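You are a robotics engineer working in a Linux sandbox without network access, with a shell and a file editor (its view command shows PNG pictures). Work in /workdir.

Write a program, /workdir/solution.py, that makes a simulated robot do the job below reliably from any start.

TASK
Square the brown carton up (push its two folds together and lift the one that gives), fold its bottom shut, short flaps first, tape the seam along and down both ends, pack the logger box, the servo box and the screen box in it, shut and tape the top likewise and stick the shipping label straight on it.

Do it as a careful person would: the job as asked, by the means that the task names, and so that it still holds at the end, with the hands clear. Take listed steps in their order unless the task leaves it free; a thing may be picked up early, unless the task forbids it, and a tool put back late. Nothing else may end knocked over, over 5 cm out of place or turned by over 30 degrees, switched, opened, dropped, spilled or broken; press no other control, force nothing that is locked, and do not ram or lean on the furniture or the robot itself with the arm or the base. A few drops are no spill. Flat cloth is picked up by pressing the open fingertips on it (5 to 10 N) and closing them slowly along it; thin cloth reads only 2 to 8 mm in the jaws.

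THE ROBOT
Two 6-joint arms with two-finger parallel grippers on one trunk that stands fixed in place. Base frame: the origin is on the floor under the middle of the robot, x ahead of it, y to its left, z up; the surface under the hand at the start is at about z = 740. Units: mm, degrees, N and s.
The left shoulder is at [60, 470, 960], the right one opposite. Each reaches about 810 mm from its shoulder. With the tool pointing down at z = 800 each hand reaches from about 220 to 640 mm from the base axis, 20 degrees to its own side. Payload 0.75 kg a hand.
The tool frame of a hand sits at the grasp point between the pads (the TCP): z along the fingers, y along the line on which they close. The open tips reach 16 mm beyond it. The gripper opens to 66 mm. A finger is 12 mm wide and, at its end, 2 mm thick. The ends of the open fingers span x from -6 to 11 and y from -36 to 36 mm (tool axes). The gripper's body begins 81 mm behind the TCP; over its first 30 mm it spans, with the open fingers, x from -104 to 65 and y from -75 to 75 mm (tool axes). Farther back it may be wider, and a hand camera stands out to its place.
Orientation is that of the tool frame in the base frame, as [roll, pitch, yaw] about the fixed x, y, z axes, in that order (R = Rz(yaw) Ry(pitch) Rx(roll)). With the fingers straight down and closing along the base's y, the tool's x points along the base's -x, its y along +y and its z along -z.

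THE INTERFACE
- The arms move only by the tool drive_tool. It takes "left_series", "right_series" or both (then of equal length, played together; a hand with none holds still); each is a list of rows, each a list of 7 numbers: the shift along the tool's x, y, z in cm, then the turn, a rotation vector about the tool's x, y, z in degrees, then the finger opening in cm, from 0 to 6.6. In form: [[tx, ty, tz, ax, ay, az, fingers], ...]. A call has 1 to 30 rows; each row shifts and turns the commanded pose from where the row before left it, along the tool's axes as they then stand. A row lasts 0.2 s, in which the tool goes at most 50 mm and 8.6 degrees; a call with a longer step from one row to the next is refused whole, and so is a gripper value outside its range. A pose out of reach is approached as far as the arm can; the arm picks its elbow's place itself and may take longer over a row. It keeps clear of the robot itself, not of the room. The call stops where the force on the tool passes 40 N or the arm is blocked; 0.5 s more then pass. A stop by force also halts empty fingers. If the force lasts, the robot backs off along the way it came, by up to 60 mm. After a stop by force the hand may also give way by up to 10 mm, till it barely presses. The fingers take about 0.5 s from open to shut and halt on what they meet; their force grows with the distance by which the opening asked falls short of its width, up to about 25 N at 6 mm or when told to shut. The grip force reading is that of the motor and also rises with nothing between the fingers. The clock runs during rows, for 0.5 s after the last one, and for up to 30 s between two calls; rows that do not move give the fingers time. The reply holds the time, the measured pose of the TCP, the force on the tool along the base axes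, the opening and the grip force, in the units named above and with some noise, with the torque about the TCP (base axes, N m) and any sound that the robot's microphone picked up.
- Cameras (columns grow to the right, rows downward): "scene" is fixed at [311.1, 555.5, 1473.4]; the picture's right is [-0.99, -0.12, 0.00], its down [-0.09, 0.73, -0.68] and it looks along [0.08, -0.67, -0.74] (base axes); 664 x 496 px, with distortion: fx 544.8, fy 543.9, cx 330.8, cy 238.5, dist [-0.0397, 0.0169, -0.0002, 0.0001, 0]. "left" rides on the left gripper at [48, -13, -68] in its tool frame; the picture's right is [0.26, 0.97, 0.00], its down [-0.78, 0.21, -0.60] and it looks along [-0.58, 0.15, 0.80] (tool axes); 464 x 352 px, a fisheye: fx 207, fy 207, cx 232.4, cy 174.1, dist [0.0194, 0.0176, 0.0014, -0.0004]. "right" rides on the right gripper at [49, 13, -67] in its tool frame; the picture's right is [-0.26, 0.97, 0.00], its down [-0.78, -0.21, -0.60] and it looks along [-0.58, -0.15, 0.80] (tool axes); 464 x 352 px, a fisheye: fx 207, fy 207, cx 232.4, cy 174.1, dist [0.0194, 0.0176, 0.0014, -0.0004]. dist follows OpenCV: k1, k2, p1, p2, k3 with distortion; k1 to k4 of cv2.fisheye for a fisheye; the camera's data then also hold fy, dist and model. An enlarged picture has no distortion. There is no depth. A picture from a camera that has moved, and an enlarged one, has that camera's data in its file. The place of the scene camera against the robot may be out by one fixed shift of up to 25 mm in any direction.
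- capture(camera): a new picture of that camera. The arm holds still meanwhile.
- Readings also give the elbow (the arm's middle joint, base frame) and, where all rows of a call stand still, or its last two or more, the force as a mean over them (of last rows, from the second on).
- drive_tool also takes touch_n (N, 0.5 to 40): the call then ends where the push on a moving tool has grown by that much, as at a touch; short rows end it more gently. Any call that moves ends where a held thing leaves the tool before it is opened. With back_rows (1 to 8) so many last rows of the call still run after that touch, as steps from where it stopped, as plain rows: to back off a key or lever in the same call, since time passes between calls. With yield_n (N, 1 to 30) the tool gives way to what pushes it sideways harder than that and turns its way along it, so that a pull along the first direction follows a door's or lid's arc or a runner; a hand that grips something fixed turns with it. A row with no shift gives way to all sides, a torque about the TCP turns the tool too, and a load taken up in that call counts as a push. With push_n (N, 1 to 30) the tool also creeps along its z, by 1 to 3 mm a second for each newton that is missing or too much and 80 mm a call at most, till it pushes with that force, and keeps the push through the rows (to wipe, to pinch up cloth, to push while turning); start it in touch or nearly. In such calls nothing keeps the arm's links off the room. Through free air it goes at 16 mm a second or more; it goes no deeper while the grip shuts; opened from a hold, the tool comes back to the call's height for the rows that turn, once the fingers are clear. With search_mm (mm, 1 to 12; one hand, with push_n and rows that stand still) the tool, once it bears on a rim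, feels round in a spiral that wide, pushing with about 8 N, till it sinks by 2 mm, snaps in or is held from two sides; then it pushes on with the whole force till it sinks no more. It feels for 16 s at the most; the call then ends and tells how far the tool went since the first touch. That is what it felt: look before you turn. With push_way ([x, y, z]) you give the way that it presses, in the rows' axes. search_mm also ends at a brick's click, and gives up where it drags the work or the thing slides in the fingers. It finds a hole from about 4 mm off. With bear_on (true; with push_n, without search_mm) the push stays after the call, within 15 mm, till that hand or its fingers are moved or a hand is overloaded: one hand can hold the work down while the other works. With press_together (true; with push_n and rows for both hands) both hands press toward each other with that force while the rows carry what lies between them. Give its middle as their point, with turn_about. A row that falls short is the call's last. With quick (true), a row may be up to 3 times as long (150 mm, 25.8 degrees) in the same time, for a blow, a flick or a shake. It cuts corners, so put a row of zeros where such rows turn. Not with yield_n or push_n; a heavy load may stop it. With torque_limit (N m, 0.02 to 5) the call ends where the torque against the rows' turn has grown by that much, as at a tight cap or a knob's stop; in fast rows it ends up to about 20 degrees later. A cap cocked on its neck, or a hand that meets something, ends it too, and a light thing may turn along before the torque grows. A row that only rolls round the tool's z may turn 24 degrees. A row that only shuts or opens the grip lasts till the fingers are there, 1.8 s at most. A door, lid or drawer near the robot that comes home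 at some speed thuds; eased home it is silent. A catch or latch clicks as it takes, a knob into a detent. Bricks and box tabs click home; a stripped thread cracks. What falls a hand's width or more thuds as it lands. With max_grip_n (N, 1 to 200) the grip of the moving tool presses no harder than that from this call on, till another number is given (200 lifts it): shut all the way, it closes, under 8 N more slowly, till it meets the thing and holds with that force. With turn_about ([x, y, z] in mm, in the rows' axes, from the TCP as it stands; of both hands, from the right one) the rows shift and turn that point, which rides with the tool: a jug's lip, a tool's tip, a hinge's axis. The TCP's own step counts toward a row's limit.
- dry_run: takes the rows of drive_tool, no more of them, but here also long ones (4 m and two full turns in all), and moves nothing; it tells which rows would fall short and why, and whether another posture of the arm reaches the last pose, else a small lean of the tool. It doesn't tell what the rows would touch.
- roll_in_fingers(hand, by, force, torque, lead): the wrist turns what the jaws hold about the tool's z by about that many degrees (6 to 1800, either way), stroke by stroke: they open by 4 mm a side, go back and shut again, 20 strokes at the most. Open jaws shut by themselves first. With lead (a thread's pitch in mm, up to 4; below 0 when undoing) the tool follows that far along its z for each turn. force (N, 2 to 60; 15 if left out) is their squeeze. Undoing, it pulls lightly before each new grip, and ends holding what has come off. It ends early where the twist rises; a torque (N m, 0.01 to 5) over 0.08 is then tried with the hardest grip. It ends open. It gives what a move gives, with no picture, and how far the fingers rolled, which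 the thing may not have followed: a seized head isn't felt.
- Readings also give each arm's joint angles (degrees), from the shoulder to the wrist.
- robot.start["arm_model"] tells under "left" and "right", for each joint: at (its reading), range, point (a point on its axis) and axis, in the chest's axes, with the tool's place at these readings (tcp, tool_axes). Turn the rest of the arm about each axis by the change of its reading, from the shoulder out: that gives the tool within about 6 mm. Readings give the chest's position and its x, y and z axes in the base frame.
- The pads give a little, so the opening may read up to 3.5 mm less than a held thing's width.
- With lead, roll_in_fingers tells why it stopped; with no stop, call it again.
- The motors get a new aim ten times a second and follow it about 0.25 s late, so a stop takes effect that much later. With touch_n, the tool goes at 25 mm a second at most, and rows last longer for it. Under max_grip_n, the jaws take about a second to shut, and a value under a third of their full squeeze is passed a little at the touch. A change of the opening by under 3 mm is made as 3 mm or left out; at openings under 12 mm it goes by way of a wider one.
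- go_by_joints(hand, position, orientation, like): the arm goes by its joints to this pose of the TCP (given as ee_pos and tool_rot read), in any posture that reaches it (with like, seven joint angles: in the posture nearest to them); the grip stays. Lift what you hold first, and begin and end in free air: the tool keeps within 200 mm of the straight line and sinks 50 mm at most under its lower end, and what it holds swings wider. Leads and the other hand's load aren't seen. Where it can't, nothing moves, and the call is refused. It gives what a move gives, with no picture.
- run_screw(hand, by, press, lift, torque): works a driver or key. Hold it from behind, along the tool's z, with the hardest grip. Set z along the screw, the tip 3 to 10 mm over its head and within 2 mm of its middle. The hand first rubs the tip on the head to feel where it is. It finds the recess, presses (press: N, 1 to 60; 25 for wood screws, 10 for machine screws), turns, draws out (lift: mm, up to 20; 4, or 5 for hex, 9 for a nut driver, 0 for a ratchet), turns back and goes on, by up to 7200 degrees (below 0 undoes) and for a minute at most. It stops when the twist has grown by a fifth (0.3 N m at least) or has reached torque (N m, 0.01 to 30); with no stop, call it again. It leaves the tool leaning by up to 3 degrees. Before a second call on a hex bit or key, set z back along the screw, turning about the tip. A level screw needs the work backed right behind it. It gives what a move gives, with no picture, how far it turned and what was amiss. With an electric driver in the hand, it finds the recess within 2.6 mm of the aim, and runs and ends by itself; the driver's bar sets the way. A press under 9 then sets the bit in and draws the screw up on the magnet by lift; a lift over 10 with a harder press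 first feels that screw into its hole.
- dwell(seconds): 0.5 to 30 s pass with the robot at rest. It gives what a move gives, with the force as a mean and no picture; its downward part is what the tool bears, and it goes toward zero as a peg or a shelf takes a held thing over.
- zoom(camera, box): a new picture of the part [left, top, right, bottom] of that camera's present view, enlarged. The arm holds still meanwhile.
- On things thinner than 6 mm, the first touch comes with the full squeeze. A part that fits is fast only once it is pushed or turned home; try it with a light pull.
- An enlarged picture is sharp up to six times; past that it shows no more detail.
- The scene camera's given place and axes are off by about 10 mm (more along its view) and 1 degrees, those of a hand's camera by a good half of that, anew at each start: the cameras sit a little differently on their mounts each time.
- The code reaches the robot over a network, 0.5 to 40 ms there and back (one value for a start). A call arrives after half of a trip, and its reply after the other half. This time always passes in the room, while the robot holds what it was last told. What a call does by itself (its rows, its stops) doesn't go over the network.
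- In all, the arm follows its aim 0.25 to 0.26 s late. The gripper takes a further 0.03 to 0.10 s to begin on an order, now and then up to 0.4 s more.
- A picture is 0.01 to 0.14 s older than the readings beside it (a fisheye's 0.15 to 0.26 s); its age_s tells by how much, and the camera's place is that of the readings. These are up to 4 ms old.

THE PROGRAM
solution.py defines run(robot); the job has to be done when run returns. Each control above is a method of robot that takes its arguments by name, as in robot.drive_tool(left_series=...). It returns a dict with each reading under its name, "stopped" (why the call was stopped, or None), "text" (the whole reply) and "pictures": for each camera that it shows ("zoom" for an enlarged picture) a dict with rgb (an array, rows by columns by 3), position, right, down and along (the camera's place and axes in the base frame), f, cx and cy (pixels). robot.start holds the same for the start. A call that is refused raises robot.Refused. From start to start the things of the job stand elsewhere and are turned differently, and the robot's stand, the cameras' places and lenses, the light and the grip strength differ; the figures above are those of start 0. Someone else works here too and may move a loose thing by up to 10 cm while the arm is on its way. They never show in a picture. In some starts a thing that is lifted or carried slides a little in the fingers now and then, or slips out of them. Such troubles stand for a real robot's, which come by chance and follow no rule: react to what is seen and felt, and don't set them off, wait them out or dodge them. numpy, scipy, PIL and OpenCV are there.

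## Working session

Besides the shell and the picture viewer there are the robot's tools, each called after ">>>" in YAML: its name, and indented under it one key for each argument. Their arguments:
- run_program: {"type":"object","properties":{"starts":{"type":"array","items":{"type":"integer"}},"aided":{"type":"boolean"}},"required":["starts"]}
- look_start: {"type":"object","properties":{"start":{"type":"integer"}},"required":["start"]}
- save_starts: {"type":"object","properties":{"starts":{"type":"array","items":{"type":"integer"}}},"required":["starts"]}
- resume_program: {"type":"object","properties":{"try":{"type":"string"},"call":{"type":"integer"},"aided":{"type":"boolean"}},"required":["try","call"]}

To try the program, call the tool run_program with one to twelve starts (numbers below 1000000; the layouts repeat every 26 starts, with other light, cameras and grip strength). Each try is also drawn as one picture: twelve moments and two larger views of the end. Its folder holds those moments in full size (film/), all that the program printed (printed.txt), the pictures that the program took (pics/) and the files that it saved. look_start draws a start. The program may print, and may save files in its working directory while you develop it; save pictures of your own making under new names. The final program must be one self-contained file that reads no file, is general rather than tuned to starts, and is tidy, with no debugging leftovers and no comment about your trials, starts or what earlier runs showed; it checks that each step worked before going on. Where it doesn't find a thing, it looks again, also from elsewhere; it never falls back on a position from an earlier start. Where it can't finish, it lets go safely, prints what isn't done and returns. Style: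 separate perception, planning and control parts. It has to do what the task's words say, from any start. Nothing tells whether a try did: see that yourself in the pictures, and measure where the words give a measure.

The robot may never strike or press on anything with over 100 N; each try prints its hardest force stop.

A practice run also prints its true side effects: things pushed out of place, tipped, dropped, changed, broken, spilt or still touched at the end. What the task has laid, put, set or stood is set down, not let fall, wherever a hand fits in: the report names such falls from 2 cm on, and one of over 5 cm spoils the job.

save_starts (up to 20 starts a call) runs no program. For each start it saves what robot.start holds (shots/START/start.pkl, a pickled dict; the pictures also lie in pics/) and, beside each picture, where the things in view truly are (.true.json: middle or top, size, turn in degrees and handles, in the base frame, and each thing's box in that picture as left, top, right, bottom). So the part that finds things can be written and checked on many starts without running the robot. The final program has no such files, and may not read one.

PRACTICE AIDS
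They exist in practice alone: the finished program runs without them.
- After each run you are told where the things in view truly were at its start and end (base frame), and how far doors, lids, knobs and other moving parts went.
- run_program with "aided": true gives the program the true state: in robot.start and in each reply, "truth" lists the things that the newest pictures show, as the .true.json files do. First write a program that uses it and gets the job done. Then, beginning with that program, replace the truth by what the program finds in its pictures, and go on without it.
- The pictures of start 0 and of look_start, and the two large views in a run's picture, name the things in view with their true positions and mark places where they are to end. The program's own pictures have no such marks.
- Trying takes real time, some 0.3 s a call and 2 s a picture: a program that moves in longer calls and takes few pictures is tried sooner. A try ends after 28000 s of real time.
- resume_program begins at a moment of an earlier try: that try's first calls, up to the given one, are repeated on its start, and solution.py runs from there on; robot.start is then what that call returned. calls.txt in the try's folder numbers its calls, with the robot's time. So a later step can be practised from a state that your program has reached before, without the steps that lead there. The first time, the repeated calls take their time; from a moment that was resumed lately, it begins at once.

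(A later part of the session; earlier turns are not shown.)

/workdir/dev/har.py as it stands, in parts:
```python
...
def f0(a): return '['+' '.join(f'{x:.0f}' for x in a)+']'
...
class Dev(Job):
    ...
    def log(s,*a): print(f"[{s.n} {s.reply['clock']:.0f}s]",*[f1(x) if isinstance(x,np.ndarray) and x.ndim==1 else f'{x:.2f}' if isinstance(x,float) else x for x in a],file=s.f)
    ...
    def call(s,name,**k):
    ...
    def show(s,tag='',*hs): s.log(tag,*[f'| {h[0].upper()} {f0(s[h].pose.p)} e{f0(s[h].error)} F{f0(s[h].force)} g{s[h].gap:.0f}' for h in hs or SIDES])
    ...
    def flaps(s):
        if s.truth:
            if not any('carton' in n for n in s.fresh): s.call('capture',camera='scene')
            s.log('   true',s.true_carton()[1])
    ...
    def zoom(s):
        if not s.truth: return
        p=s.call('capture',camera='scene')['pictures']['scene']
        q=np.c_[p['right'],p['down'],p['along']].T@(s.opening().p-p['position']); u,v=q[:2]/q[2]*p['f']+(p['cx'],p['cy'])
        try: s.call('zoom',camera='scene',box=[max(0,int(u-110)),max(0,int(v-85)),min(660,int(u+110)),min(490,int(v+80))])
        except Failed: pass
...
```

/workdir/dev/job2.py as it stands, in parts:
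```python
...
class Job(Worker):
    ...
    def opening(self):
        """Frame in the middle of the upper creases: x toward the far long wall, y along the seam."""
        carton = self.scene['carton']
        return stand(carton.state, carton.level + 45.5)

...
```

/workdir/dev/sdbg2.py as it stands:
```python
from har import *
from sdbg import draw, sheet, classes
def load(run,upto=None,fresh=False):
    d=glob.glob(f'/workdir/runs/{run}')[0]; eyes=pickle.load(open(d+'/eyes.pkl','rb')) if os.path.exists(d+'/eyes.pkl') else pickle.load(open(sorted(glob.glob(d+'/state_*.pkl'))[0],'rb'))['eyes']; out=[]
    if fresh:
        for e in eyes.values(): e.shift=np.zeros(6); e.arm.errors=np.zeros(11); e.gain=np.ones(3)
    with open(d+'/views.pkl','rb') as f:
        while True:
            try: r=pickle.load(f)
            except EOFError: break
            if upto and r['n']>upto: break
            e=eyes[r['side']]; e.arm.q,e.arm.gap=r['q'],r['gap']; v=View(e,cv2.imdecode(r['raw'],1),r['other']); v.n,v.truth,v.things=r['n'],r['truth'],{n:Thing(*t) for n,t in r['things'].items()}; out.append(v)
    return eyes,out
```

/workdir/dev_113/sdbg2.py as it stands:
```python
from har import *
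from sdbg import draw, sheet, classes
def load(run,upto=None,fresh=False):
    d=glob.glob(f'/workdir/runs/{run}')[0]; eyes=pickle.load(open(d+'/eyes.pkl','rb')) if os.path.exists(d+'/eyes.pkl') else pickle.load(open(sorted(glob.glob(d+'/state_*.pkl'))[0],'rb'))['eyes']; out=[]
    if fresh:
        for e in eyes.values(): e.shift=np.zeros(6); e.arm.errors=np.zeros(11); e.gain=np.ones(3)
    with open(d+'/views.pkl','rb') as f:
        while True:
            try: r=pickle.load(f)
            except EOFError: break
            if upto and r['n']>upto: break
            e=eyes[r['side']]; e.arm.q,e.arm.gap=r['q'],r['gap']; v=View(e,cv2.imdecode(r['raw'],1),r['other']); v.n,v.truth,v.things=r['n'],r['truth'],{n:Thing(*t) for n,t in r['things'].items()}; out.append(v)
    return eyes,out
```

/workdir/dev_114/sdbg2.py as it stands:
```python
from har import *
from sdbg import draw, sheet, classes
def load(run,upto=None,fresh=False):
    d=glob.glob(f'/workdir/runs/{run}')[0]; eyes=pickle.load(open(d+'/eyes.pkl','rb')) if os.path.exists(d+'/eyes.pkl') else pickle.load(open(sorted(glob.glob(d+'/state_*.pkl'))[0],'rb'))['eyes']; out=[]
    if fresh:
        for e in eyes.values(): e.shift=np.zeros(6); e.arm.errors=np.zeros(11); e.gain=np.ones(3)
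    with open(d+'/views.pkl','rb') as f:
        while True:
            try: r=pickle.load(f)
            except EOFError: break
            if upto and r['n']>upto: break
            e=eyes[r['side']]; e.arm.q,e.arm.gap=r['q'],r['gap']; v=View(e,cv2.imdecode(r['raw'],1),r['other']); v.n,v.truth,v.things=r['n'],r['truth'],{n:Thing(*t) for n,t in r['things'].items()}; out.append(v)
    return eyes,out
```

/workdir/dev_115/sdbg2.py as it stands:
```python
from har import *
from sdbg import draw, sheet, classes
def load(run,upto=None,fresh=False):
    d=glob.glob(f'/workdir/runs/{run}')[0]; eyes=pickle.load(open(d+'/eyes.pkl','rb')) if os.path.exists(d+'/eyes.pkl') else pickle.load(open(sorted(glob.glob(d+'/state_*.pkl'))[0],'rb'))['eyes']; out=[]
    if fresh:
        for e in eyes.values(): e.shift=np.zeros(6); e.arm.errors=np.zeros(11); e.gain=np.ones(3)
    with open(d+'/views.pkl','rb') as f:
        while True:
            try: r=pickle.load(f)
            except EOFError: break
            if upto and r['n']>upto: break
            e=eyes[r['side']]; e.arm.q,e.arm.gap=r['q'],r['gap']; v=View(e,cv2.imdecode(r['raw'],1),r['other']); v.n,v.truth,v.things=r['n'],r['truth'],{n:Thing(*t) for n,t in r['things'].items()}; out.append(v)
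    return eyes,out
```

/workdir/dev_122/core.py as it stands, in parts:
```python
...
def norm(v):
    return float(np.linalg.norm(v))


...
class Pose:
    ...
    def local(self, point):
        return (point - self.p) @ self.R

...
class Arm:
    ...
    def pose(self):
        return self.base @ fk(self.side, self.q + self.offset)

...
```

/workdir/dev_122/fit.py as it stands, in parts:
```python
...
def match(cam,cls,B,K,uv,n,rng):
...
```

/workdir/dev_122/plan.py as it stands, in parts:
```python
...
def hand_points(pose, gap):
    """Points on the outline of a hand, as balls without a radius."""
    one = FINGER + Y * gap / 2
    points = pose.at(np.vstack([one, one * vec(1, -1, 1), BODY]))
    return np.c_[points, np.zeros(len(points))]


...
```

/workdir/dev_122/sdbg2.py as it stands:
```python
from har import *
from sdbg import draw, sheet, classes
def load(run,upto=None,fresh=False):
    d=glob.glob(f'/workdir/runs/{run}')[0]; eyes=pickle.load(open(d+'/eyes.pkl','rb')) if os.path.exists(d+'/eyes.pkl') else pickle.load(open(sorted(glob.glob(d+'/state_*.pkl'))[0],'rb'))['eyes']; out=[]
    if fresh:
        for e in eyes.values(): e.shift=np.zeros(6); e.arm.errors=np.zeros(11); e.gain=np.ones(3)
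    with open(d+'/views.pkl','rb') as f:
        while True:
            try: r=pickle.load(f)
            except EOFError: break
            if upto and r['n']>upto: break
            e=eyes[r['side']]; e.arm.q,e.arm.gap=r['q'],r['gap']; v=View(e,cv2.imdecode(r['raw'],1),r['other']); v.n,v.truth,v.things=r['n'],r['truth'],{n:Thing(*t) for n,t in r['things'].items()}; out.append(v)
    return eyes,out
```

View /workdir/tmp/m.png

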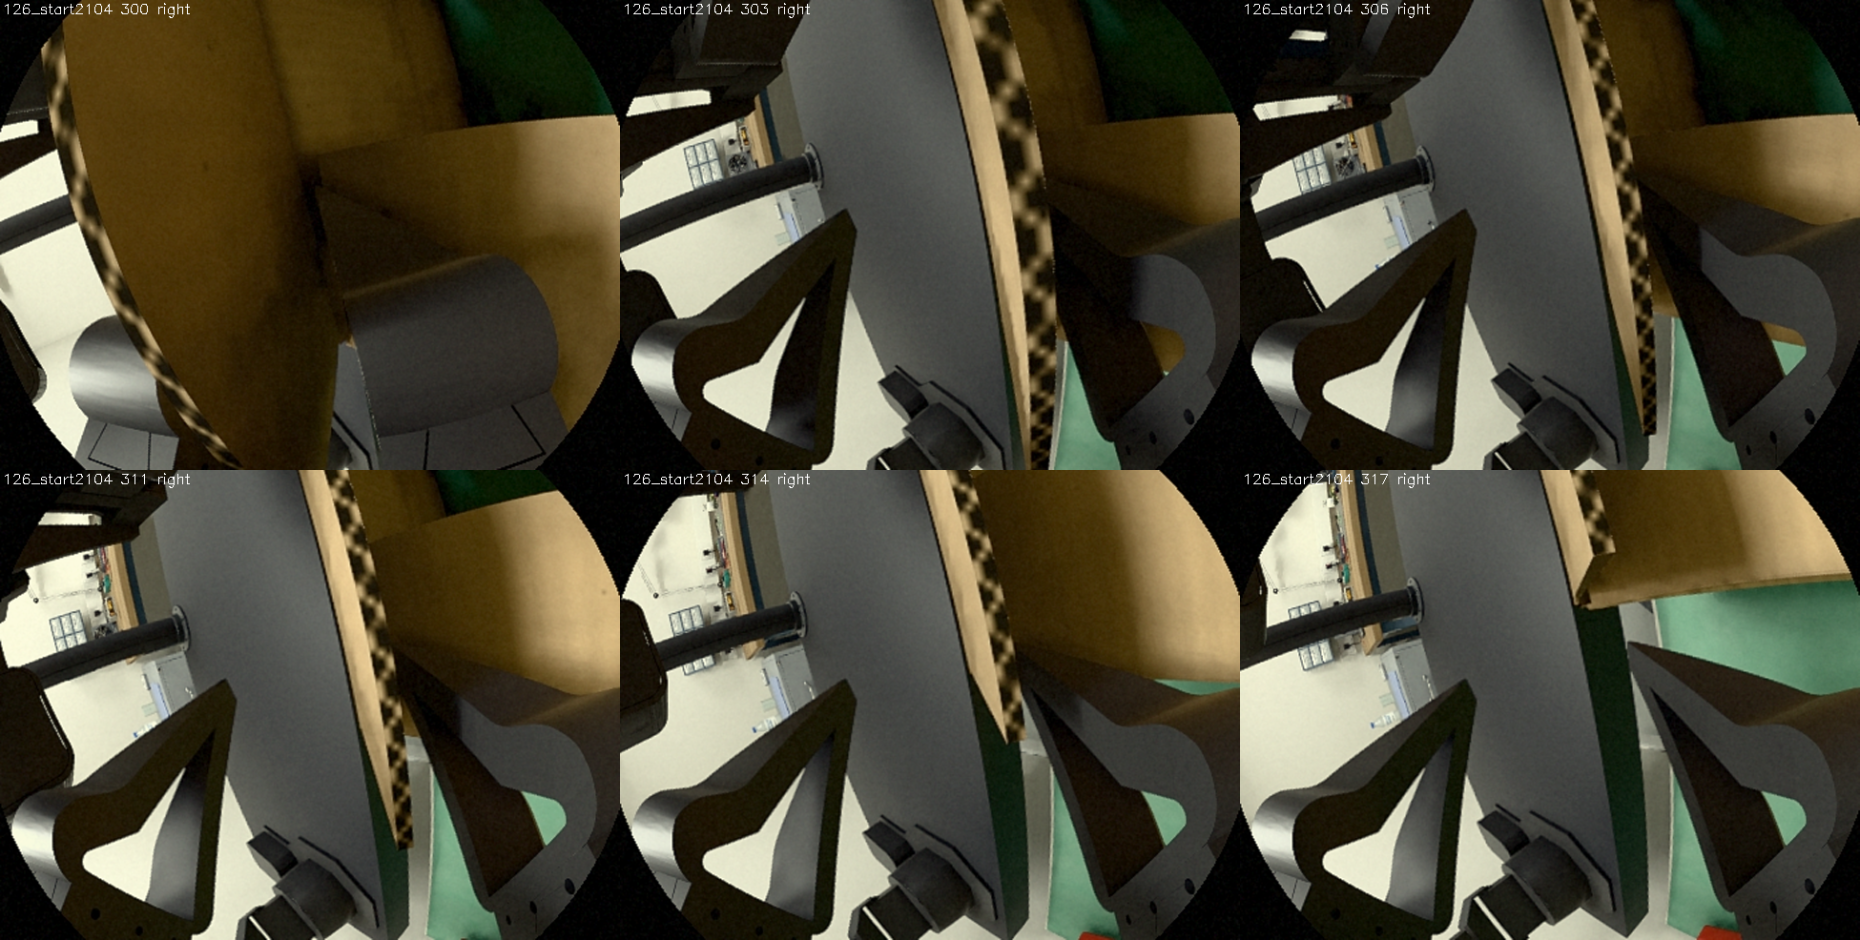

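```bash
cd /workdir; grep -H -E "\] (held|ironed)" runs/1[12]*/log.txt | paste - - | awk -F'|' '{split($5,a,"e\\["); split(a[2],b," "); if (b[3]>3) print substr($1,6,16),$2,$3,"=>",$4,$5}' | sed 's/runs[^ ]* [^ ]* ironed//; s/\t//' | cut -c1-230; cat > solution.py <<'E'
import sys; sys.path.insert(0,'/workdir/dev')
from har import *
def run(robot):
    d=Dev(robot); d.show('now'); d.log(robot.start['right_moment'],robot.start['left_moment'])
    for c in ('right','left','scene'): d.call('capture',camera=c)
    d.flaps(); d.zoom()
    top=d.opening(); a=d['right']; op=np.sign(a.pose.R[2,1]); d.log('inner tip',top.local(a.pose.at(0,-op*a.gap/2,16)))
    L=hand_points(d['left'].pose,d['left'].gap)[:,:3]; R=hand_points(a.pose,a.gap)[:,:3]
    D=np.linalg.norm(L[:,None]-R,axis=2); i,j=np.unravel_index(D.argmin(),D.shape); d.log('nearest',D.min(),d['left'].pose.local(L[i]),a.pose.local(R[j]))
    d.call('zoom',camera='right',box=[200,60,400,260])
E
```

```text
114_start77/log.  L [319 26 929] e[2 0 0 1 -1 -0] F[1 -4 11] g65   R [256 -57 845] e[-3 -0 1 1 1 1] F[2 2 1] g8  =>  L [345 27 875] e[1 1 2 -0 0 0] F[-0 5 10] g65   R [261 -196 976] e[1 1 5 1 -0 0] F[3 2 1] g56
115_start118/log  L [320 26 929] e[1 -1 0 0 -1 -1] F[1 -5 10] g65   R [263 -56 846] e[3 -0 3 1 -0 0] F[0 1 0] g8  =>  L [350 27 876] e[4 1 3 -1 -1 0] F[0 10 14] g65   R [264 -196 978] e[-0 1 6 1 -1 0] F[2 0 -2] g56
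115_start119/log  L [319 25 1004] e[2 -1 2 0 -0 -0] F[-0 0 11] g65   R [260 -56 920] e[0 0 3 0 0 -0] F[-3 -3 2] g8  =>  L [344 27 948] e[-1 1 3 -0 -0 0] F[-1 -2 11] g65   R [262 -197 1050] e[-0 -0 4 0 -0 -0] F[1 2 -1] g56
116_start140/log  L [318 25 1004] e[2 -0 2 -0 -1 -0] F[1 -8 7] g65   R [260 -59 922] e[3 -3 5 -0 -1 0] F[1 1 -0] g8  =>  L [343 26 947] e[-0 0 1 -1 -0 0] F[-0 -3 4] g66   R [263 -198 1060] e[1 1 12 1 -1 -0] F[0 -0 0] g56
123_start1042/lo  L [319 26 1005] e[0 -0 3 0 -1 -0] F[0 -2 12] g64   R [255 -58 920] e[-4 -2 3 1 -1 -1] F[3 4 1] g8  =>  L [345 25 949] e[-1 -0 3 -0 -0 -0] F[-1 -1 10] g65   R [249 -198 1055] e[-6 0 9 1 -1 -0] F[-1 1 0] g56
125_start2103/lo  L [317 26 1000] e[0 -0 -1 1 -0 -0] F[-0 -2 10] g64   R [256 -56 918] e[-1 -1 1 0 0 0] F[-1 -2 -0] g8  =>  L [345 27 944] e[1 1 -1 0 0 0] F[-0 -1 7] g64   R [261 -196 1054] e[5 1 9 2 -1 -0] F[1 1 -0] g56
125_start2104/lo  L [319 26 1000] e[2 -0 -1 0 -0 0] F[1 -4 10] g65   R [257 -54 918] e[-2 2 1 1 -0 1] F[-3 -3 4] g9  =>  L [344 28 946] e[0 1 0 1 1 0] F[-1 -3 4] g66   R [265 -194 1053] e[4 1 8 1 -1 -0] F[-1 -0 -1] g56
```

>>> resume_program:
  try: "125_start2104"
  call: 306
  aided: true

```text
start 2104: the program ran to its end; ended at 429 s after 6 calls; force stops 0; side effects: parcel front bottom is still touched; picture: runs/127_start2104/film.png
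truly, at the start (base frame, mm): brown carton middle [365.0, -117.0, 742.0], turned -75.0 degrees; logger box middle [387.0, 172.0, 760.0], turned 98.0 degrees; brown carton inside top [327.0, -127.0, 818.0], turned -75.0 degrees; servo box middle [543.0, 47.0, 757.0], turned -124.0 degrees; screen box middle [612.0, -81.0, 755.0], turned -92.0 degrees; shipping label middle [578.0, -311.0, 815.0], turned -91.0 degrees; brown carton back wall middle [405.0, -261.0, 751.0], turned to 178.0 degrees (shut 90.0, open 0.0); brown carton back bottom flap middle [324.0, -284.0, 751.0], turned to 0.0 degrees (shut 90.0, open 0.0); brown carton back top flap middle [486.0, -239.0, 751.0], turned to 0.0 degrees (shut 90.0, open 0.0); brown carton front bottom flap middle [284.0, -139.0, 742.0], turned to 0.0 degrees (shut 90.0, open 0.0); brown carton left wall middle [356.0, -83.0, 748.0], turned to 2.0 degrees (shut 90.0, open 0.0); brown carton left bottom flap middle [279.0, -104.0, 748.0], turned to 0.0 degrees (shut 90.0, open 0.0); brown carton front top flap middle [446.0, -95.0, 742.0], turned to 0.0 degrees (shut 90.0, open 0.0); brown carton left top flap middle [433.0, -62.0, 748.0], turned to 0.0 degrees (shut 90.0, open 0.0); label feeder middle [604.0, -311.0, 777.0], turned -91.0 degrees; red tape gun middle [418.0, -528.0, 769.0], turned 20.0 degrees
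truly, at the end (base frame, mm): brown carton middle [249.0, 6.0, 861.0], turned -90.0 degrees; brown carton inside top [326.0, 6.0, 901.0], turned -90.0 degrees; screen box middle [464.0, -343.0, 755.0], turned -156.0 degrees; shipping label middle [578.0, -311.0, 815.0], turned -91.0 degrees; brown carton front bottom flap middle [276.0, 6.0, 933.0], turned to 46.4 degrees (shut 90.0, open 0.0); brown carton right bottom flap middle [327.0, -71.0, 907.0], turned to 84.3 degrees (shut 90.0, open 0.0); brown carton back bottom flap middle [402.0, -1.0, 945.0], turned to -0.0 degrees (shut 90.0, open 0.0); brown carton left bottom flap middle [324.0, 76.0, 904.0], turned to 88.6 degrees (shut 90.0, open 0.0); brown carton right wall middle [325.0, -109.0, 861.0], turned to 87.4 degrees (shut 90.0, open 0.0); brown carton left wall middle [326.0, 115.0, 861.0], turned to 87.4 degrees (shut 90.0, open 0.0); brown carton back wall middle [402.0, -1.0, 861.0], turned to 92.6 degrees (shut 90.0, open 0.0); brown carton front top flap middle [250.0, 6.0, 778.0], turned to 1.3 degrees (shut 90.0, open 0.0); brown carton right top flap middle [325.0, -109.0, 781.0], turned to -0.0 degrees (shut 90.0, open 0.0); brown carton back top flap middle [399.0, -1.0, 778.0], turned to 4.5 degrees (shut 90.0, open 0.0); brown carton left top flap middle [326.0, 115.0, 781.0], turned to 0.0 degrees (shut 90.0, open 0.0)
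truly, parts that move: brown carton back wall turns from 90 (shut) to 0 (open) degrees: 178 at the start, 90.4 to 178 on the way, 92.6 at the end; brown carton back bottom flap turns from 90 (shut) to 0 (open) degrees: 0 at the start, 0 to 0 on the way, -0 at the end; brown carton back top flap turns from 90 (shut) to 0 (open) degrees: 0 at the start, 0 to 9.3 on the way, 4.5 at the end; brown carton front bottom flap turns from 90 (shut) to 0 (open) degrees: 0 at the start, 0 to 46.4 on the way, 46.4 at the end; brown carton left wall turns from 90 (shut) to 0 (open) degrees: 2 at the start, 2 to 89.6 on the way, 87.4 at the end; brown carton left bottom flap turns from 90 (shut) to 0 (open) degrees: 0 at the start, 0 to 95.4 on the way, 88.6 at the end; brown carton front top flap turns from 90 (shut) to 0 (open) degrees: 0 at the start, -4.4 to 5.8 on the way, 1.3 at the end; brown carton left top flap turns from 90 (shut) to 0 (open) degrees: 0 at the start, 0 to 0 on the way, 0 at the end
```

```bash
cd /workdir; cut -c1-200 runs/127_start2104/log.txt; ls runs/127_start2104/pics | grep png; python - <<'E'
import cv2,glob,numpy as np
L=[cv2.imread(f) for f in sorted(glob.glob('/workdir/runs/127_start2104/pics/*.png'))]
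L=[cv2.resize(np.uint8((i/255)**.7*255),(620,int(620*i.shape[0]/i.shape[1]))) for i in L]
L=[np.pad(i[:520],((0,max(0,520-len(i))),(0,0),(0,0))) for i in L][-6:]
L+=[L[0]*0]*(6-len(L))
cv2.imwrite('/workdir/tmp/m.png',np.vstack([np.hstack(L[:3]),np.hstack(L[3:])]))
E
```

```text
[244 428s] resumed /workdir/runs/125_start2104/key_3.pkl 51.66
[244 428s] now | L [317 26 997] e[61 -250 -58 41 -57 -3] F[-0 -2 9] g65 | R [268 -53 956] e[10 35 -97 -41 85 -148] F[5 6 1] g56
[244 428s] [-0.14, 0.18, 0.23] [0.08, 0.1, 0.28]
[247 428s]    true c[325.5 2.7 861.1] fw[251 6 861] u-90.2/-0.00 vz-1.00 th87.4 bot 46 84 -0 89 top 1 -0 4 0
[249 428s] inner tip [137.9 -49.1 134.7]
[249 428s] nearest 15.92 [-104.0 25.0 -92.0] [-8.0 -75.0 -71.0]
349_right.png
350_left.png
351_scene.png
352_scene.png
353_zoom.png
354_zoom.png
```

View /workdir/tmp/m.png

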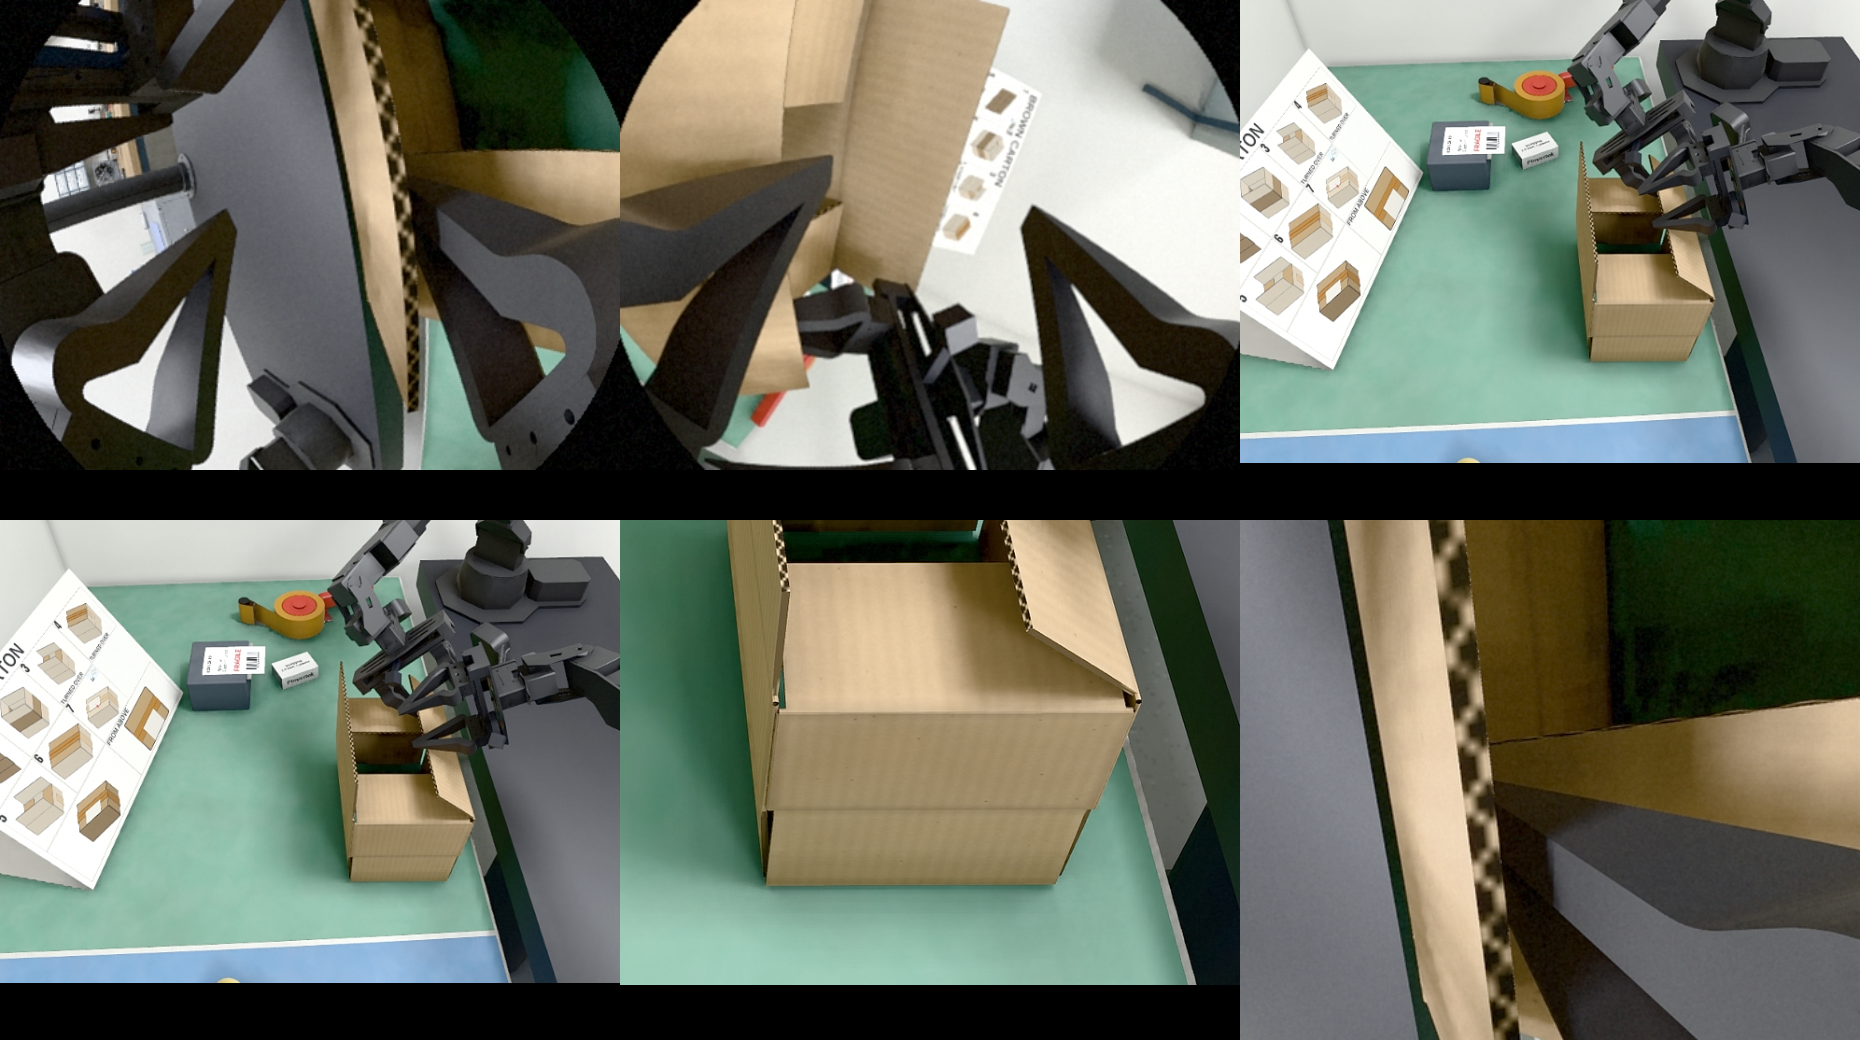

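>>> resume_program:
  try: "125_start2104"
  call: 307
  aided: true

```text
start 2104: the program ran to its end; ended at 432 s after 6 calls; force stops 0; side effects: parcel front bottom is still touched; picture: runs/128_start2104/film.png
truly, at the start (base frame, mm): brown carton middle [365.0, -117.0, 742.0], turned -75.0 degrees; logger box middle [387.0, 172.0, 760.0], turned 98.0 degrees; brown carton inside top [327.0, -127.0, 818.0], turned -75.0 degrees; servo box middle [543.0, 47.0, 757.0], turned -124.0 degrees; screen box middle [612.0, -81.0, 755.0], turned -92.0 degrees; shipping label middle [578.0, -311.0, 815.0], turned -91.0 degrees; brown carton back wall middle [405.0, -261.0, 751.0], turned to 178.0 degrees (shut 90.0, open 0.0); brown carton back bottom flap middle [324.0, -284.0, 751.0], turned to 0.0 degrees (shut 90.0, open 0.0); brown carton back top flap middle [486.0, -239.0, 751.0], turned to 0.0 degrees (shut 90.0, open 0.0); brown carton front bottom flap middle [284.0, -139.0, 742.0], turned to 0.0 degrees (shut 90.0, open 0.0); brown carton left wall middle [356.0, -83.0, 748.0], turned to 2.0 degrees (shut 90.0, open 0.0); brown carton left bottom flap middle [279.0, -104.0, 748.0], turned to 0.0 degrees (shut 90.0, open 0.0); brown carton front top flap middle [446.0, -95.0, 742.0], turned to 0.0 degrees (shut 90.0, open 0.0); brown carton left top flap middle [433.0, -62.0, 748.0], turned to 0.0 degrees (shut 90.0, open 0.0); label feeder middle [604.0, -311.0, 777.0], turned -91.0 degrees; red tape gun middle [418.0, -528.0, 769.0], turned 20.0 degrees
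truly, at the end (base frame, mm): brown carton middle [248.0, 6.0, 861.0], turned -90.0 degrees; brown carton inside top [325.0, 6.0, 901.0], turned -90.0 degrees; screen box middle [464.0, -343.0, 755.0], turned -156.0 degrees; shipping label middle [578.0, -311.0, 815.0], turned -91.0 degrees; brown carton front bottom flap middle [276.0, 6.0, 933.0], turned to 46.9 degrees (shut 90.0, open 0.0); brown carton back bottom flap middle [402.0, -1.0, 945.0], turned to -0.0 degrees (shut 90.0, open 0.0); brown carton left bottom flap middle [324.0, 76.0, 904.0], turned to 88.6 degrees (shut 90.0, open 0.0); brown carton right bottom flap middle [327.0, -71.0, 907.0], turned to 84.3 degrees (shut 90.0, open 0.0); brown carton left wall middle [325.0, 115.0, 861.0], turned to 87.4 degrees (shut 90.0, open 0.0); brown carton back wall middle [402.0, -1.0, 861.0], turned to 92.6 degrees (shut 90.0, open 0.0); brown carton right wall middle [325.0, -109.0, 861.0], turned to 87.4 degrees (shut 90.0, open 0.0); brown carton front top flap middle [249.0, 6.0, 778.0], turned to 1.6 degrees (shut 90.0, open 0.0); brown carton left top flap middle [325.0, 115.0, 781.0], turned to 0.0 degrees (shut 90.0, open 0.0); brown carton back top flap middle [399.0, -1.0, 778.0], turned to 4.1 degrees (shut 90.0, open 0.0); brown carton right top flap middle [325.0, -109.0, 782.0], turned to -0.0 degrees (shut 90.0, open 0.0)
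truly, parts that move: brown carton back wall turns from 90 (shut) to 0 (open) degrees: 178 at the start, 92.6 to 178 on the way, 92.6 at the end; brown carton back bottom flap turns from 90 (shut) to 0 (open) degrees: 0 at the start, 0 to 0 on the way, -0 at the end; brown carton back top flap turns from 90 (shut) to 0 (open) degrees: 0 at the start, 0 to 4.5 on the way, 4.1 at the end; brown carton front bottom flap turns from 90 (shut) to 0 (open) degrees: 0 at the start, 0 to 46.9 on the way, 46.9 at the end; brown carton left wall turns from 90 (shut) to 0 (open) degrees: 2 at the start, 2 to 87.4 on the way, 87.4 at the end; brown carton left bottom flap turns from 90 (shut) to 0 (open) degrees: 0 at the start, 0 to 88.6 on the way, 88.6 at the end; brown carton front top flap turns from 90 (shut) to 0 (open) degrees: 0 at the start, 0 to 1.6 on the way, 1.6 at the end; brown carton left top flap turns from 90 (shut) to 0 (open) degrees: 0 at the start, 0 to 0 on the way, 0 at the end
```

>>> resume_program:
  try: "125_start2104"
  call: 309
  aided: true

```text
start 2104: the program ran to its end; ended at 433 s after 6 calls; force stops 0; side effects: parcel front bottom is still touched; picture: runs/129_start2104/film.png
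truly, at the start (base frame, mm): brown carton middle [365.0, -117.0, 742.0], turned -75.0 degrees; logger box middle [387.0, 172.0, 760.0], turned 98.0 degrees; brown carton inside top [327.0, -127.0, 818.0], turned -75.0 degrees; servo box middle [543.0, 47.0, 757.0], turned -124.0 degrees; screen box middle [612.0, -81.0, 755.0], turned -92.0 degrees; shipping label middle [578.0, -311.0, 815.0], turned -91.0 degrees; brown carton back wall middle [405.0, -261.0, 751.0], turned to 178.0 degrees (shut 90.0, open 0.0); brown carton back bottom flap middle [324.0, -284.0, 751.0], turned to 0.0 degrees (shut 90.0, open 0.0); brown carton back top flap middle [486.0, -239.0, 751.0], turned to 0.0 degrees (shut 90.0, open 0.0); brown carton front bottom flap middle [284.0, -139.0, 742.0], turned to 0.0 degrees (shut 90.0, open 0.0); brown carton left wall middle [356.0, -83.0, 748.0], turned to 2.0 degrees (shut 90.0, open 0.0); brown carton left bottom flap middle [279.0, -104.0, 748.0], turned to 0.0 degrees (shut 90.0, open 0.0); brown carton front top flap middle [446.0, -95.0, 742.0], turned to 0.0 degrees (shut 90.0, open 0.0); brown carton left top flap middle [433.0, -62.0, 748.0], turned to 0.0 degrees (shut 90.0, open 0.0); label feeder middle [604.0, -311.0, 777.0], turned -91.0 degrees; red tape gun middle [418.0, -528.0, 769.0], turned 20.0 degrees
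truly, at the end (base frame, mm): brown carton middle [251.0, 6.0, 862.0], turned -90.0 degrees; brown carton inside top [328.0, 6.0, 901.0], turned -90.0 degrees; screen box middle [464.0, -343.0, 755.0], turned -156.0 degrees; shipping label middle [578.0, -311.0, 815.0], turned -91.0 degrees; brown carton front bottom flap middle [284.0, 6.0, 927.0], turned to 58.6 degrees (shut 90.0, open 0.0); brown carton back bottom flap middle [405.0, -1.0, 945.0], turned to -0.0 degrees (shut 90.0, open 0.0); brown carton left bottom flap middle [327.0, 76.0, 904.0], turned to 88.9 degrees (shut 90.0, open 0.0); brown carton right bottom flap middle [330.0, -71.0, 906.0], turned to 86.1 degrees (shut 90.0, open 0.0); brown carton back wall middle [405.0, -1.0, 861.0], turned to 92.6 degrees (shut 90.0, open 0.0); brown carton left wall middle [328.0, 115.0, 861.0], turned to 87.4 degrees (shut 90.0, open 0.0); brown carton right wall middle [328.0, -109.0, 861.0], turned to 87.4 degrees (shut 90.0, open 0.0); brown carton back top flap middle [400.0, -1.0, 778.0], turned to 6.1 degrees (shut 90.0, open 0.0); brown carton left top flap middle [328.0, 115.0, 782.0], turned to 0.0 degrees (shut 90.0, open 0.0); brown carton front top flap middle [251.0, 6.0, 778.0], turned to 0.7 degrees (shut 90.0, open 0.0); brown carton right top flap middle [327.0, -109.0, 781.0], turned to -0.0 degrees (shut 90.0, open 0.0)
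truly, parts that move: brown carton back wall turns from 90 (shut) to 0 (open) degrees: 178 at the start, 92.6 to 178 on the way, 92.6 at the end; brown carton back bottom flap turns from 90 (shut) to 0 (open) degrees: 0 at the start, 0 to 0 on the way, -0 at the end; brown carton back top flap turns from 90 (shut) to 0 (open) degrees: 0 at the start, 0 to 6.1 on the way, 6.1 at the end; brown carton front bottom flap turns from 90 (shut) to 0 (open) degrees: 0 at the start, 0 to 58.6 on the way, 58.6 at the end; brown carton left wall turns from 90 (shut) to 0 (open) degrees: 2 at the start, 2 to 87.4 on the way, 87.4 at the end; brown carton left bottom flap turns from 90 (shut) to 0 (open) degrees: 0 at the start, 0 to 88.9 on the way, 88.9 at the end; brown carton front top flap turns from 90 (shut) to 0 (open) degrees: 0 at the start, 0 to 1.6 on the way, 0.7 at the end; brown carton left top flap turns from 90 (shut) to 0 (open) degrees: 0 at the start, 0 to 0 on the way, 0 at the end
```

```bash
cd /workdir; python - <<'E'
import re,glob,numpy as np
rows=[]
for f in sorted(glob.glob('runs/1[12]*/log.txt')):
    cur={}
    for l in open(f):
        m=re.match(r'\[\d+ \d+s\] (60|56|52|held|ironed) \| L \[(.*?)\] e\[(.*?)\] F\[(.*?)\] g(\d+) \| R \[(.*?)\] e\[(.*?)\] F\[(.*?)\] g(\d+)',l)
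        if 'left the tool' in l and '60' in cur: cur['stop']=l.split('(')[1][0]
        if m:
            g=m.groups(); A=lambda s:np.array(s.split(),float)
            if g[0]=='60': cur={}
            cur[g[0]]=np.r_[A(g[6])[:3],A(g[7]),float(g[8])]
            if g[0]=='ironed' and '52' in cur and 'held' in cur: rows.append((f[5:-8],cur))
np.set_printoptions(precision=1,suppress=True,linewidth=200)
bad=[r for r in rows if r[1]['ironed'][2]>3]; ok=[r for r in rows if r[1]['ironed'][2]<=3]
for k in ('60','56','52','held'):
    print(k,'ok',np.mean([r[1][k] for r in ok],0),'sd',np.std([r[1][k] for r in ok],0))
    for n,c in bad: print('    ',n,c[k],c.get('stop',''))
print('stops among ok',sum('stop' in c for _,c in ok),len(ok),[c['stop'] for _,c in ok if 'stop' in c])
E
```

```text
60 ok [-0.4  0.3  0.1  1.8 -1.1  7.  65.9] sd [1.1 0.7 0.9 2.5 2.9 0.8 0.3]
     114_start77 [-2.  0. -0.  2. -0.  7. 66.] r
     115_start118 [-2.  0. -0. -4. -7.  7. 66.] r
     115_start119 [-1. -0.  0.  1.  0.  7. 66.] l
     116_start140 [-0. -0. -1.  3. -0.  7. 66.] r
     123_start1042 [ 0.  0. -0.  3. -0.  8. 66.] r
     125_start2103 [-0.  1.  1.  2.  3.  7. 65.] l
     125_start2104 [-1.  0. -0.  3.  0.  7. 66.] l
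56 ok [-2.3  1.2  1.2 -6.9 -8.1  5.4 39.5] sd [0.8 0.8 1.  1.8 2.  1.7 1.4]
     114_start77 [ -2.   1.   1.  -7. -10.   6.  40.] r
     115_start118 [-2.  1.  3. -7. -9.  7. 40.] r
     115_start119 [-2.  2.  1. -8. -8.  5. 40.] l
     116_start140 [-2.  1.  3. -8. -9.  6. 38.] r
     123_start1042 [ -2.   1.   2. -10. -10.   5.  41.] r
     125_start2103 [ -2.  -0.  -1.  -9. -10.   4.  40.] l
     125_start2104 [-2.  1.  3. -8. -9.  6. 39.] l
52 ok [-1.  -0.3 -0.6 -9.7 -9.5  5.2  8.6] sd [1.7 1.1 1.9 1.9 1.9 1.7 0.9]
     114_start77 [-1. -1. -1. -9. -9.  6. 12.] r
     115_start118 [ -2.  -0.   2. -10. -10.   8.   9.] r
     115_start119 [-0. -1.  4. -9. -9.  5.  9.] l
     116_start140 [ 1. -0.  6.  1.  0. -0.  9.] r
     123_start1042 [-4. -1.  1.  5.  6. -1.  9.] r
     125_start2103 [-0. -2.  1. -6. -7.  0. 10.] l
     125_start2104 [-2. -1.  0. -8. -9.  3.  9.] l
held ok [ 0.5  0.7 -0.2 -3.7 -2.8  4.   8. ] sd [1.8 1.  1.9 1.9 1.6 1.5 0.7]
     114_start77 [-3. -0.  1.  2.  2.  1.  8.] r
     115_start118 [ 3. -0.  3.  0.  1.  0.  8.] r
     115_start119 [ 0.  0.  3. -3. -3.  2.  8.] l
     116_start140 [ 3. -3.  5.  1.  1. -0.  8.] r
     123_start1042 [-4. -2.  3.  3.  4.  1.  8.] r
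     125_start2103 [-1. -1.  1. -1. -2. -0.  8.] l
     125_start2104 [-2.  2.  1. -3. -3.  4.  9.] l
stops among ok 18 90 ['r', 'r', 'r', 'l', 'r', 'r', 'l', 'r', 'r', 'r', 'l', 'r', 'r', 'l', 'r', 'r', 'l', 'r']
```

```bash
cd /workdir; cat > solution.py <<'E'
import sys; sys.path.insert(0,'/workdir/dev')
from har import *
def run(robot):
    d=Dev(robot); print(f0(d['left'].pose.p),f0(d['right'].pose.p),f0(d['left'].force),f0(d['right'].force),d['right'].gap, robot.start['text'][:600])
E
grep -h "left the tool" runs/12[0-5]*/log.txt | sed 's/^\[[^]]*\] //' | sort | uniq -c | sort -rn | head
```

```text
      9 STOP drive_tool stopped in row 1 (left hand): the held thing left the tool
      3 STOP drive_tool stopped in row 4 (right hand): the held thing left the tool
      2 STOP drive_tool stopped in row 2 (right hand): the held thing left the tool
      1 STOP drive_tool stopped in row 9 (right hand): the held thing left the tool
      1 STOP drive_tool stopped in row 8 (right hand): the held thing left the tool
      1 STOP drive_tool stopped in row 7 (right hand): the held thing left the tool
      1 STOP drive_tool stopped in row 7 (left hand): the held thing left the tool
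      1 STOP drive_tool stopped in row 1 (right hand): the held thing left the tool
```

>>> resume_program:
  try: "125_start2104"
  call: 305

```text
start 2104: the program ran to its end; ended at 427 s after 0 calls; force stops 0; side effects: parcel front bottom is still touched; picture: runs/130_start2104/film.png
truly, at the start (base frame, mm): brown carton middle [365.0, -117.0, 742.0], turned -75.0 degrees; logger box middle [387.0, 172.0, 760.0], turned 98.0 degrees; brown carton inside top [327.0, -127.0, 818.0], turned -75.0 degrees; servo box middle [543.0, 47.0, 757.0], turned -124.0 degrees; screen box middle [612.0, -81.0, 755.0], turned -92.0 degrees; shipping label middle [578.0, -311.0, 815.0], turned -91.0 degrees; brown carton back wall middle [405.0, -261.0, 751.0], turned to 178.0 degrees (shut 90.0, open 0.0); brown carton back bottom flap middle [324.0, -284.0, 751.0], turned to 0.0 degrees (shut 90.0, open 0.0); brown carton back top flap middle [486.0, -239.0, 751.0], turned to 0.0 degrees (shut 90.0, open 0.0); brown carton front bottom flap middle [284.0, -139.0, 742.0], turned to 0.0 degrees (shut 90.0, open 0.0); brown carton left wall middle [356.0, -83.0, 748.0], turned to 2.0 degrees (shut 90.0, open 0.0); brown carton left bottom flap middle [279.0, -104.0, 748.0], turned to 0.0 degrees (shut 90.0, open 0.0); brown carton front top flap middle [446.0, -95.0, 742.0], turned to 0.0 degrees (shut 90.0, open 0.0); brown carton left top flap middle [433.0, -62.0, 748.0], turned to 0.0 degrees (shut 90.0, open 0.0); label feeder middle [604.0, -311.0, 777.0], turned -91.0 degrees; red tape gun middle [418.0, -528.0, 769.0], turned 20.0 degrees
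truly, at the end (base frame, mm): brown carton middle [249.0, 6.0, 861.0], turned -90.0 degrees; brown carton inside top [326.0, 6.0, 901.0], turned -90.0 degrees; screen box middle [464.0, -343.0, 755.0], turned -156.0 degrees; shipping label middle [578.0, -311.0, 815.0], turned -91.0 degrees; brown carton front bottom flap middle [277.0, 6.0, 934.0], turned to 46.2 degrees (shut 90.0, open 0.0); brown carton right bottom flap middle [327.0, -71.0, 907.0], turned to 84.2 degrees (shut 90.0, open 0.0); brown carton back bottom flap middle [403.0, -1.0, 945.0], turned to -0.0 degrees (shut 90.0, open 0.0); brown carton left bottom flap middle [324.0, 76.0, 904.0], turned to 88.6 degrees (shut 90.0, open 0.0); brown carton right wall middle [326.0, -109.0, 861.0], turned to 87.4 degrees (shut 90.0, open 0.0); brown carton left wall middle [326.0, 115.0, 861.0], turned to 87.4 degrees (shut 90.0, open 0.0); brown carton back wall middle [402.0, -1.0, 861.0], turned to 92.6 degrees (shut 90.0, open 0.0); brown carton front top flap middle [250.0, 6.0, 778.0], turned to 1.2 degrees (shut 90.0, open 0.0); brown carton right top flap middle [325.0, -109.0, 781.0], turned to -0.0 degrees (shut 90.0, open 0.0); brown carton back top flap middle [399.0, -1.0, 778.0], turned to 4.6 degrees (shut 90.0, open 0.0); brown carton left top flap middle [326.0, 115.0, 781.0], turned to 0.0 degrees (shut 90.0, open 0.0)
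truly, parts that move: brown carton back wall turns from 90 (shut) to 0 (open) degrees: 178 at the start, 90.4 to 178 on the way, 92.6 at the end; brown carton back bottom flap turns from 90 (shut) to 0 (open) degrees: 0 at the start, 0 to 0 on the way, -0 at the end; brown carton back top flap turns from 90 (shut) to 0 (open) degrees: 0 at the start, 0 to 9.3 on the way, 4.6 at the end; brown carton front bottom flap turns from 90 (shut) to 0 (open) degrees: 0 at the start, 0 to 46.2 on the way, 46.2 at the end; brown carton left wall turns from 90 (shut) to 0 (open) degrees: 2 at the start, 2 to 89.6 on the way, 87.4 at the end; brown carton left bottom flap turns from 90 (shut) to 0 (open) degrees: 0 at the start, 0 to 95.4 on the way, 88.6 at the end; brown carton front top flap turns from 90 (shut) to 0 (open) degrees: 0 at the start, -4.4 to 5.8 on the way, 1.2 at the end; brown carton left top flap turns from 90 (shut) to 0 (open) degrees: 0 at the start, 0 to 0 on the way, 0 at the end
[317 25 998] [259 -55 950] [-0 -2 9] [2 3 -0] 56.1 clock: 427.2
left_ee_pos: [316.0, 17.0, 1009.7]
left_tool_rot: [109.9, 0.9, 88.9]
left_contact_force: [-0.5, -1.7, 8.9]
left_moment: [0.11, 0.07, 0.25]
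left_finger_gap: 65.1
left_grasp_force: 0.0
left_joint angles: [81.3, 25.4, 0.0, 89.9, -75.6, 73.0, 22.2]
left_elbow: [87.0, 289.8, 1205.8]
right_ee_pos: [259.1, -49.5, 946.7]
right_tool_rot: [-136.2, -15.5, 76.8]
right_contact_force: [2.3, 2.9, -0.1]
right_moment: [-0.14, 0.23, 0.22]
right_finger_gap: 56.1
right_grasp_force: 0.1
right_joint angles: [47.2, 29.2, 0.0, 81.8, 44.5, 85.0, 133.5]
right_elbow: [195.0, -324.1, 1192.9]
right joints all
```

```bash
cd /workdir; python - <<'E'
import sys; sys.path.insert(0,'/workdir/dev')
from sdbg2 import *
eyes,V=load('125_start2104',upto=345)
S=[v for v in V if v.n>=319 and v.eye.arm.side=='right'][:3]+[v for v in V if v.n==319]; print([(v.n,v.gap) for v in S])
ims=[cv2.resize(np.uint8(np.clip(v.rgb*1.3,0,1)**.7*255),None,fx=2,fy=2,interpolation=cv2.INTER_CUBIC) for v in S]
v=S[-1]; ims[-1]=cv2.resize(np.uint8(np.clip(v.rgb*1.3,0,1)**.7*255)[60:236+60,60:372][:234],(928,704),interpolation=cv2.INTER_CUBIC)
cv2.imwrite('tmp/m.png',np.vstack([np.hstack(ims[:2]),np.hstack(ims[2:4])])[...,::-1])
E
```

```text
[(322, 55.9), (328, 56.7), (336, 55.9), (319, 65.9)]
```

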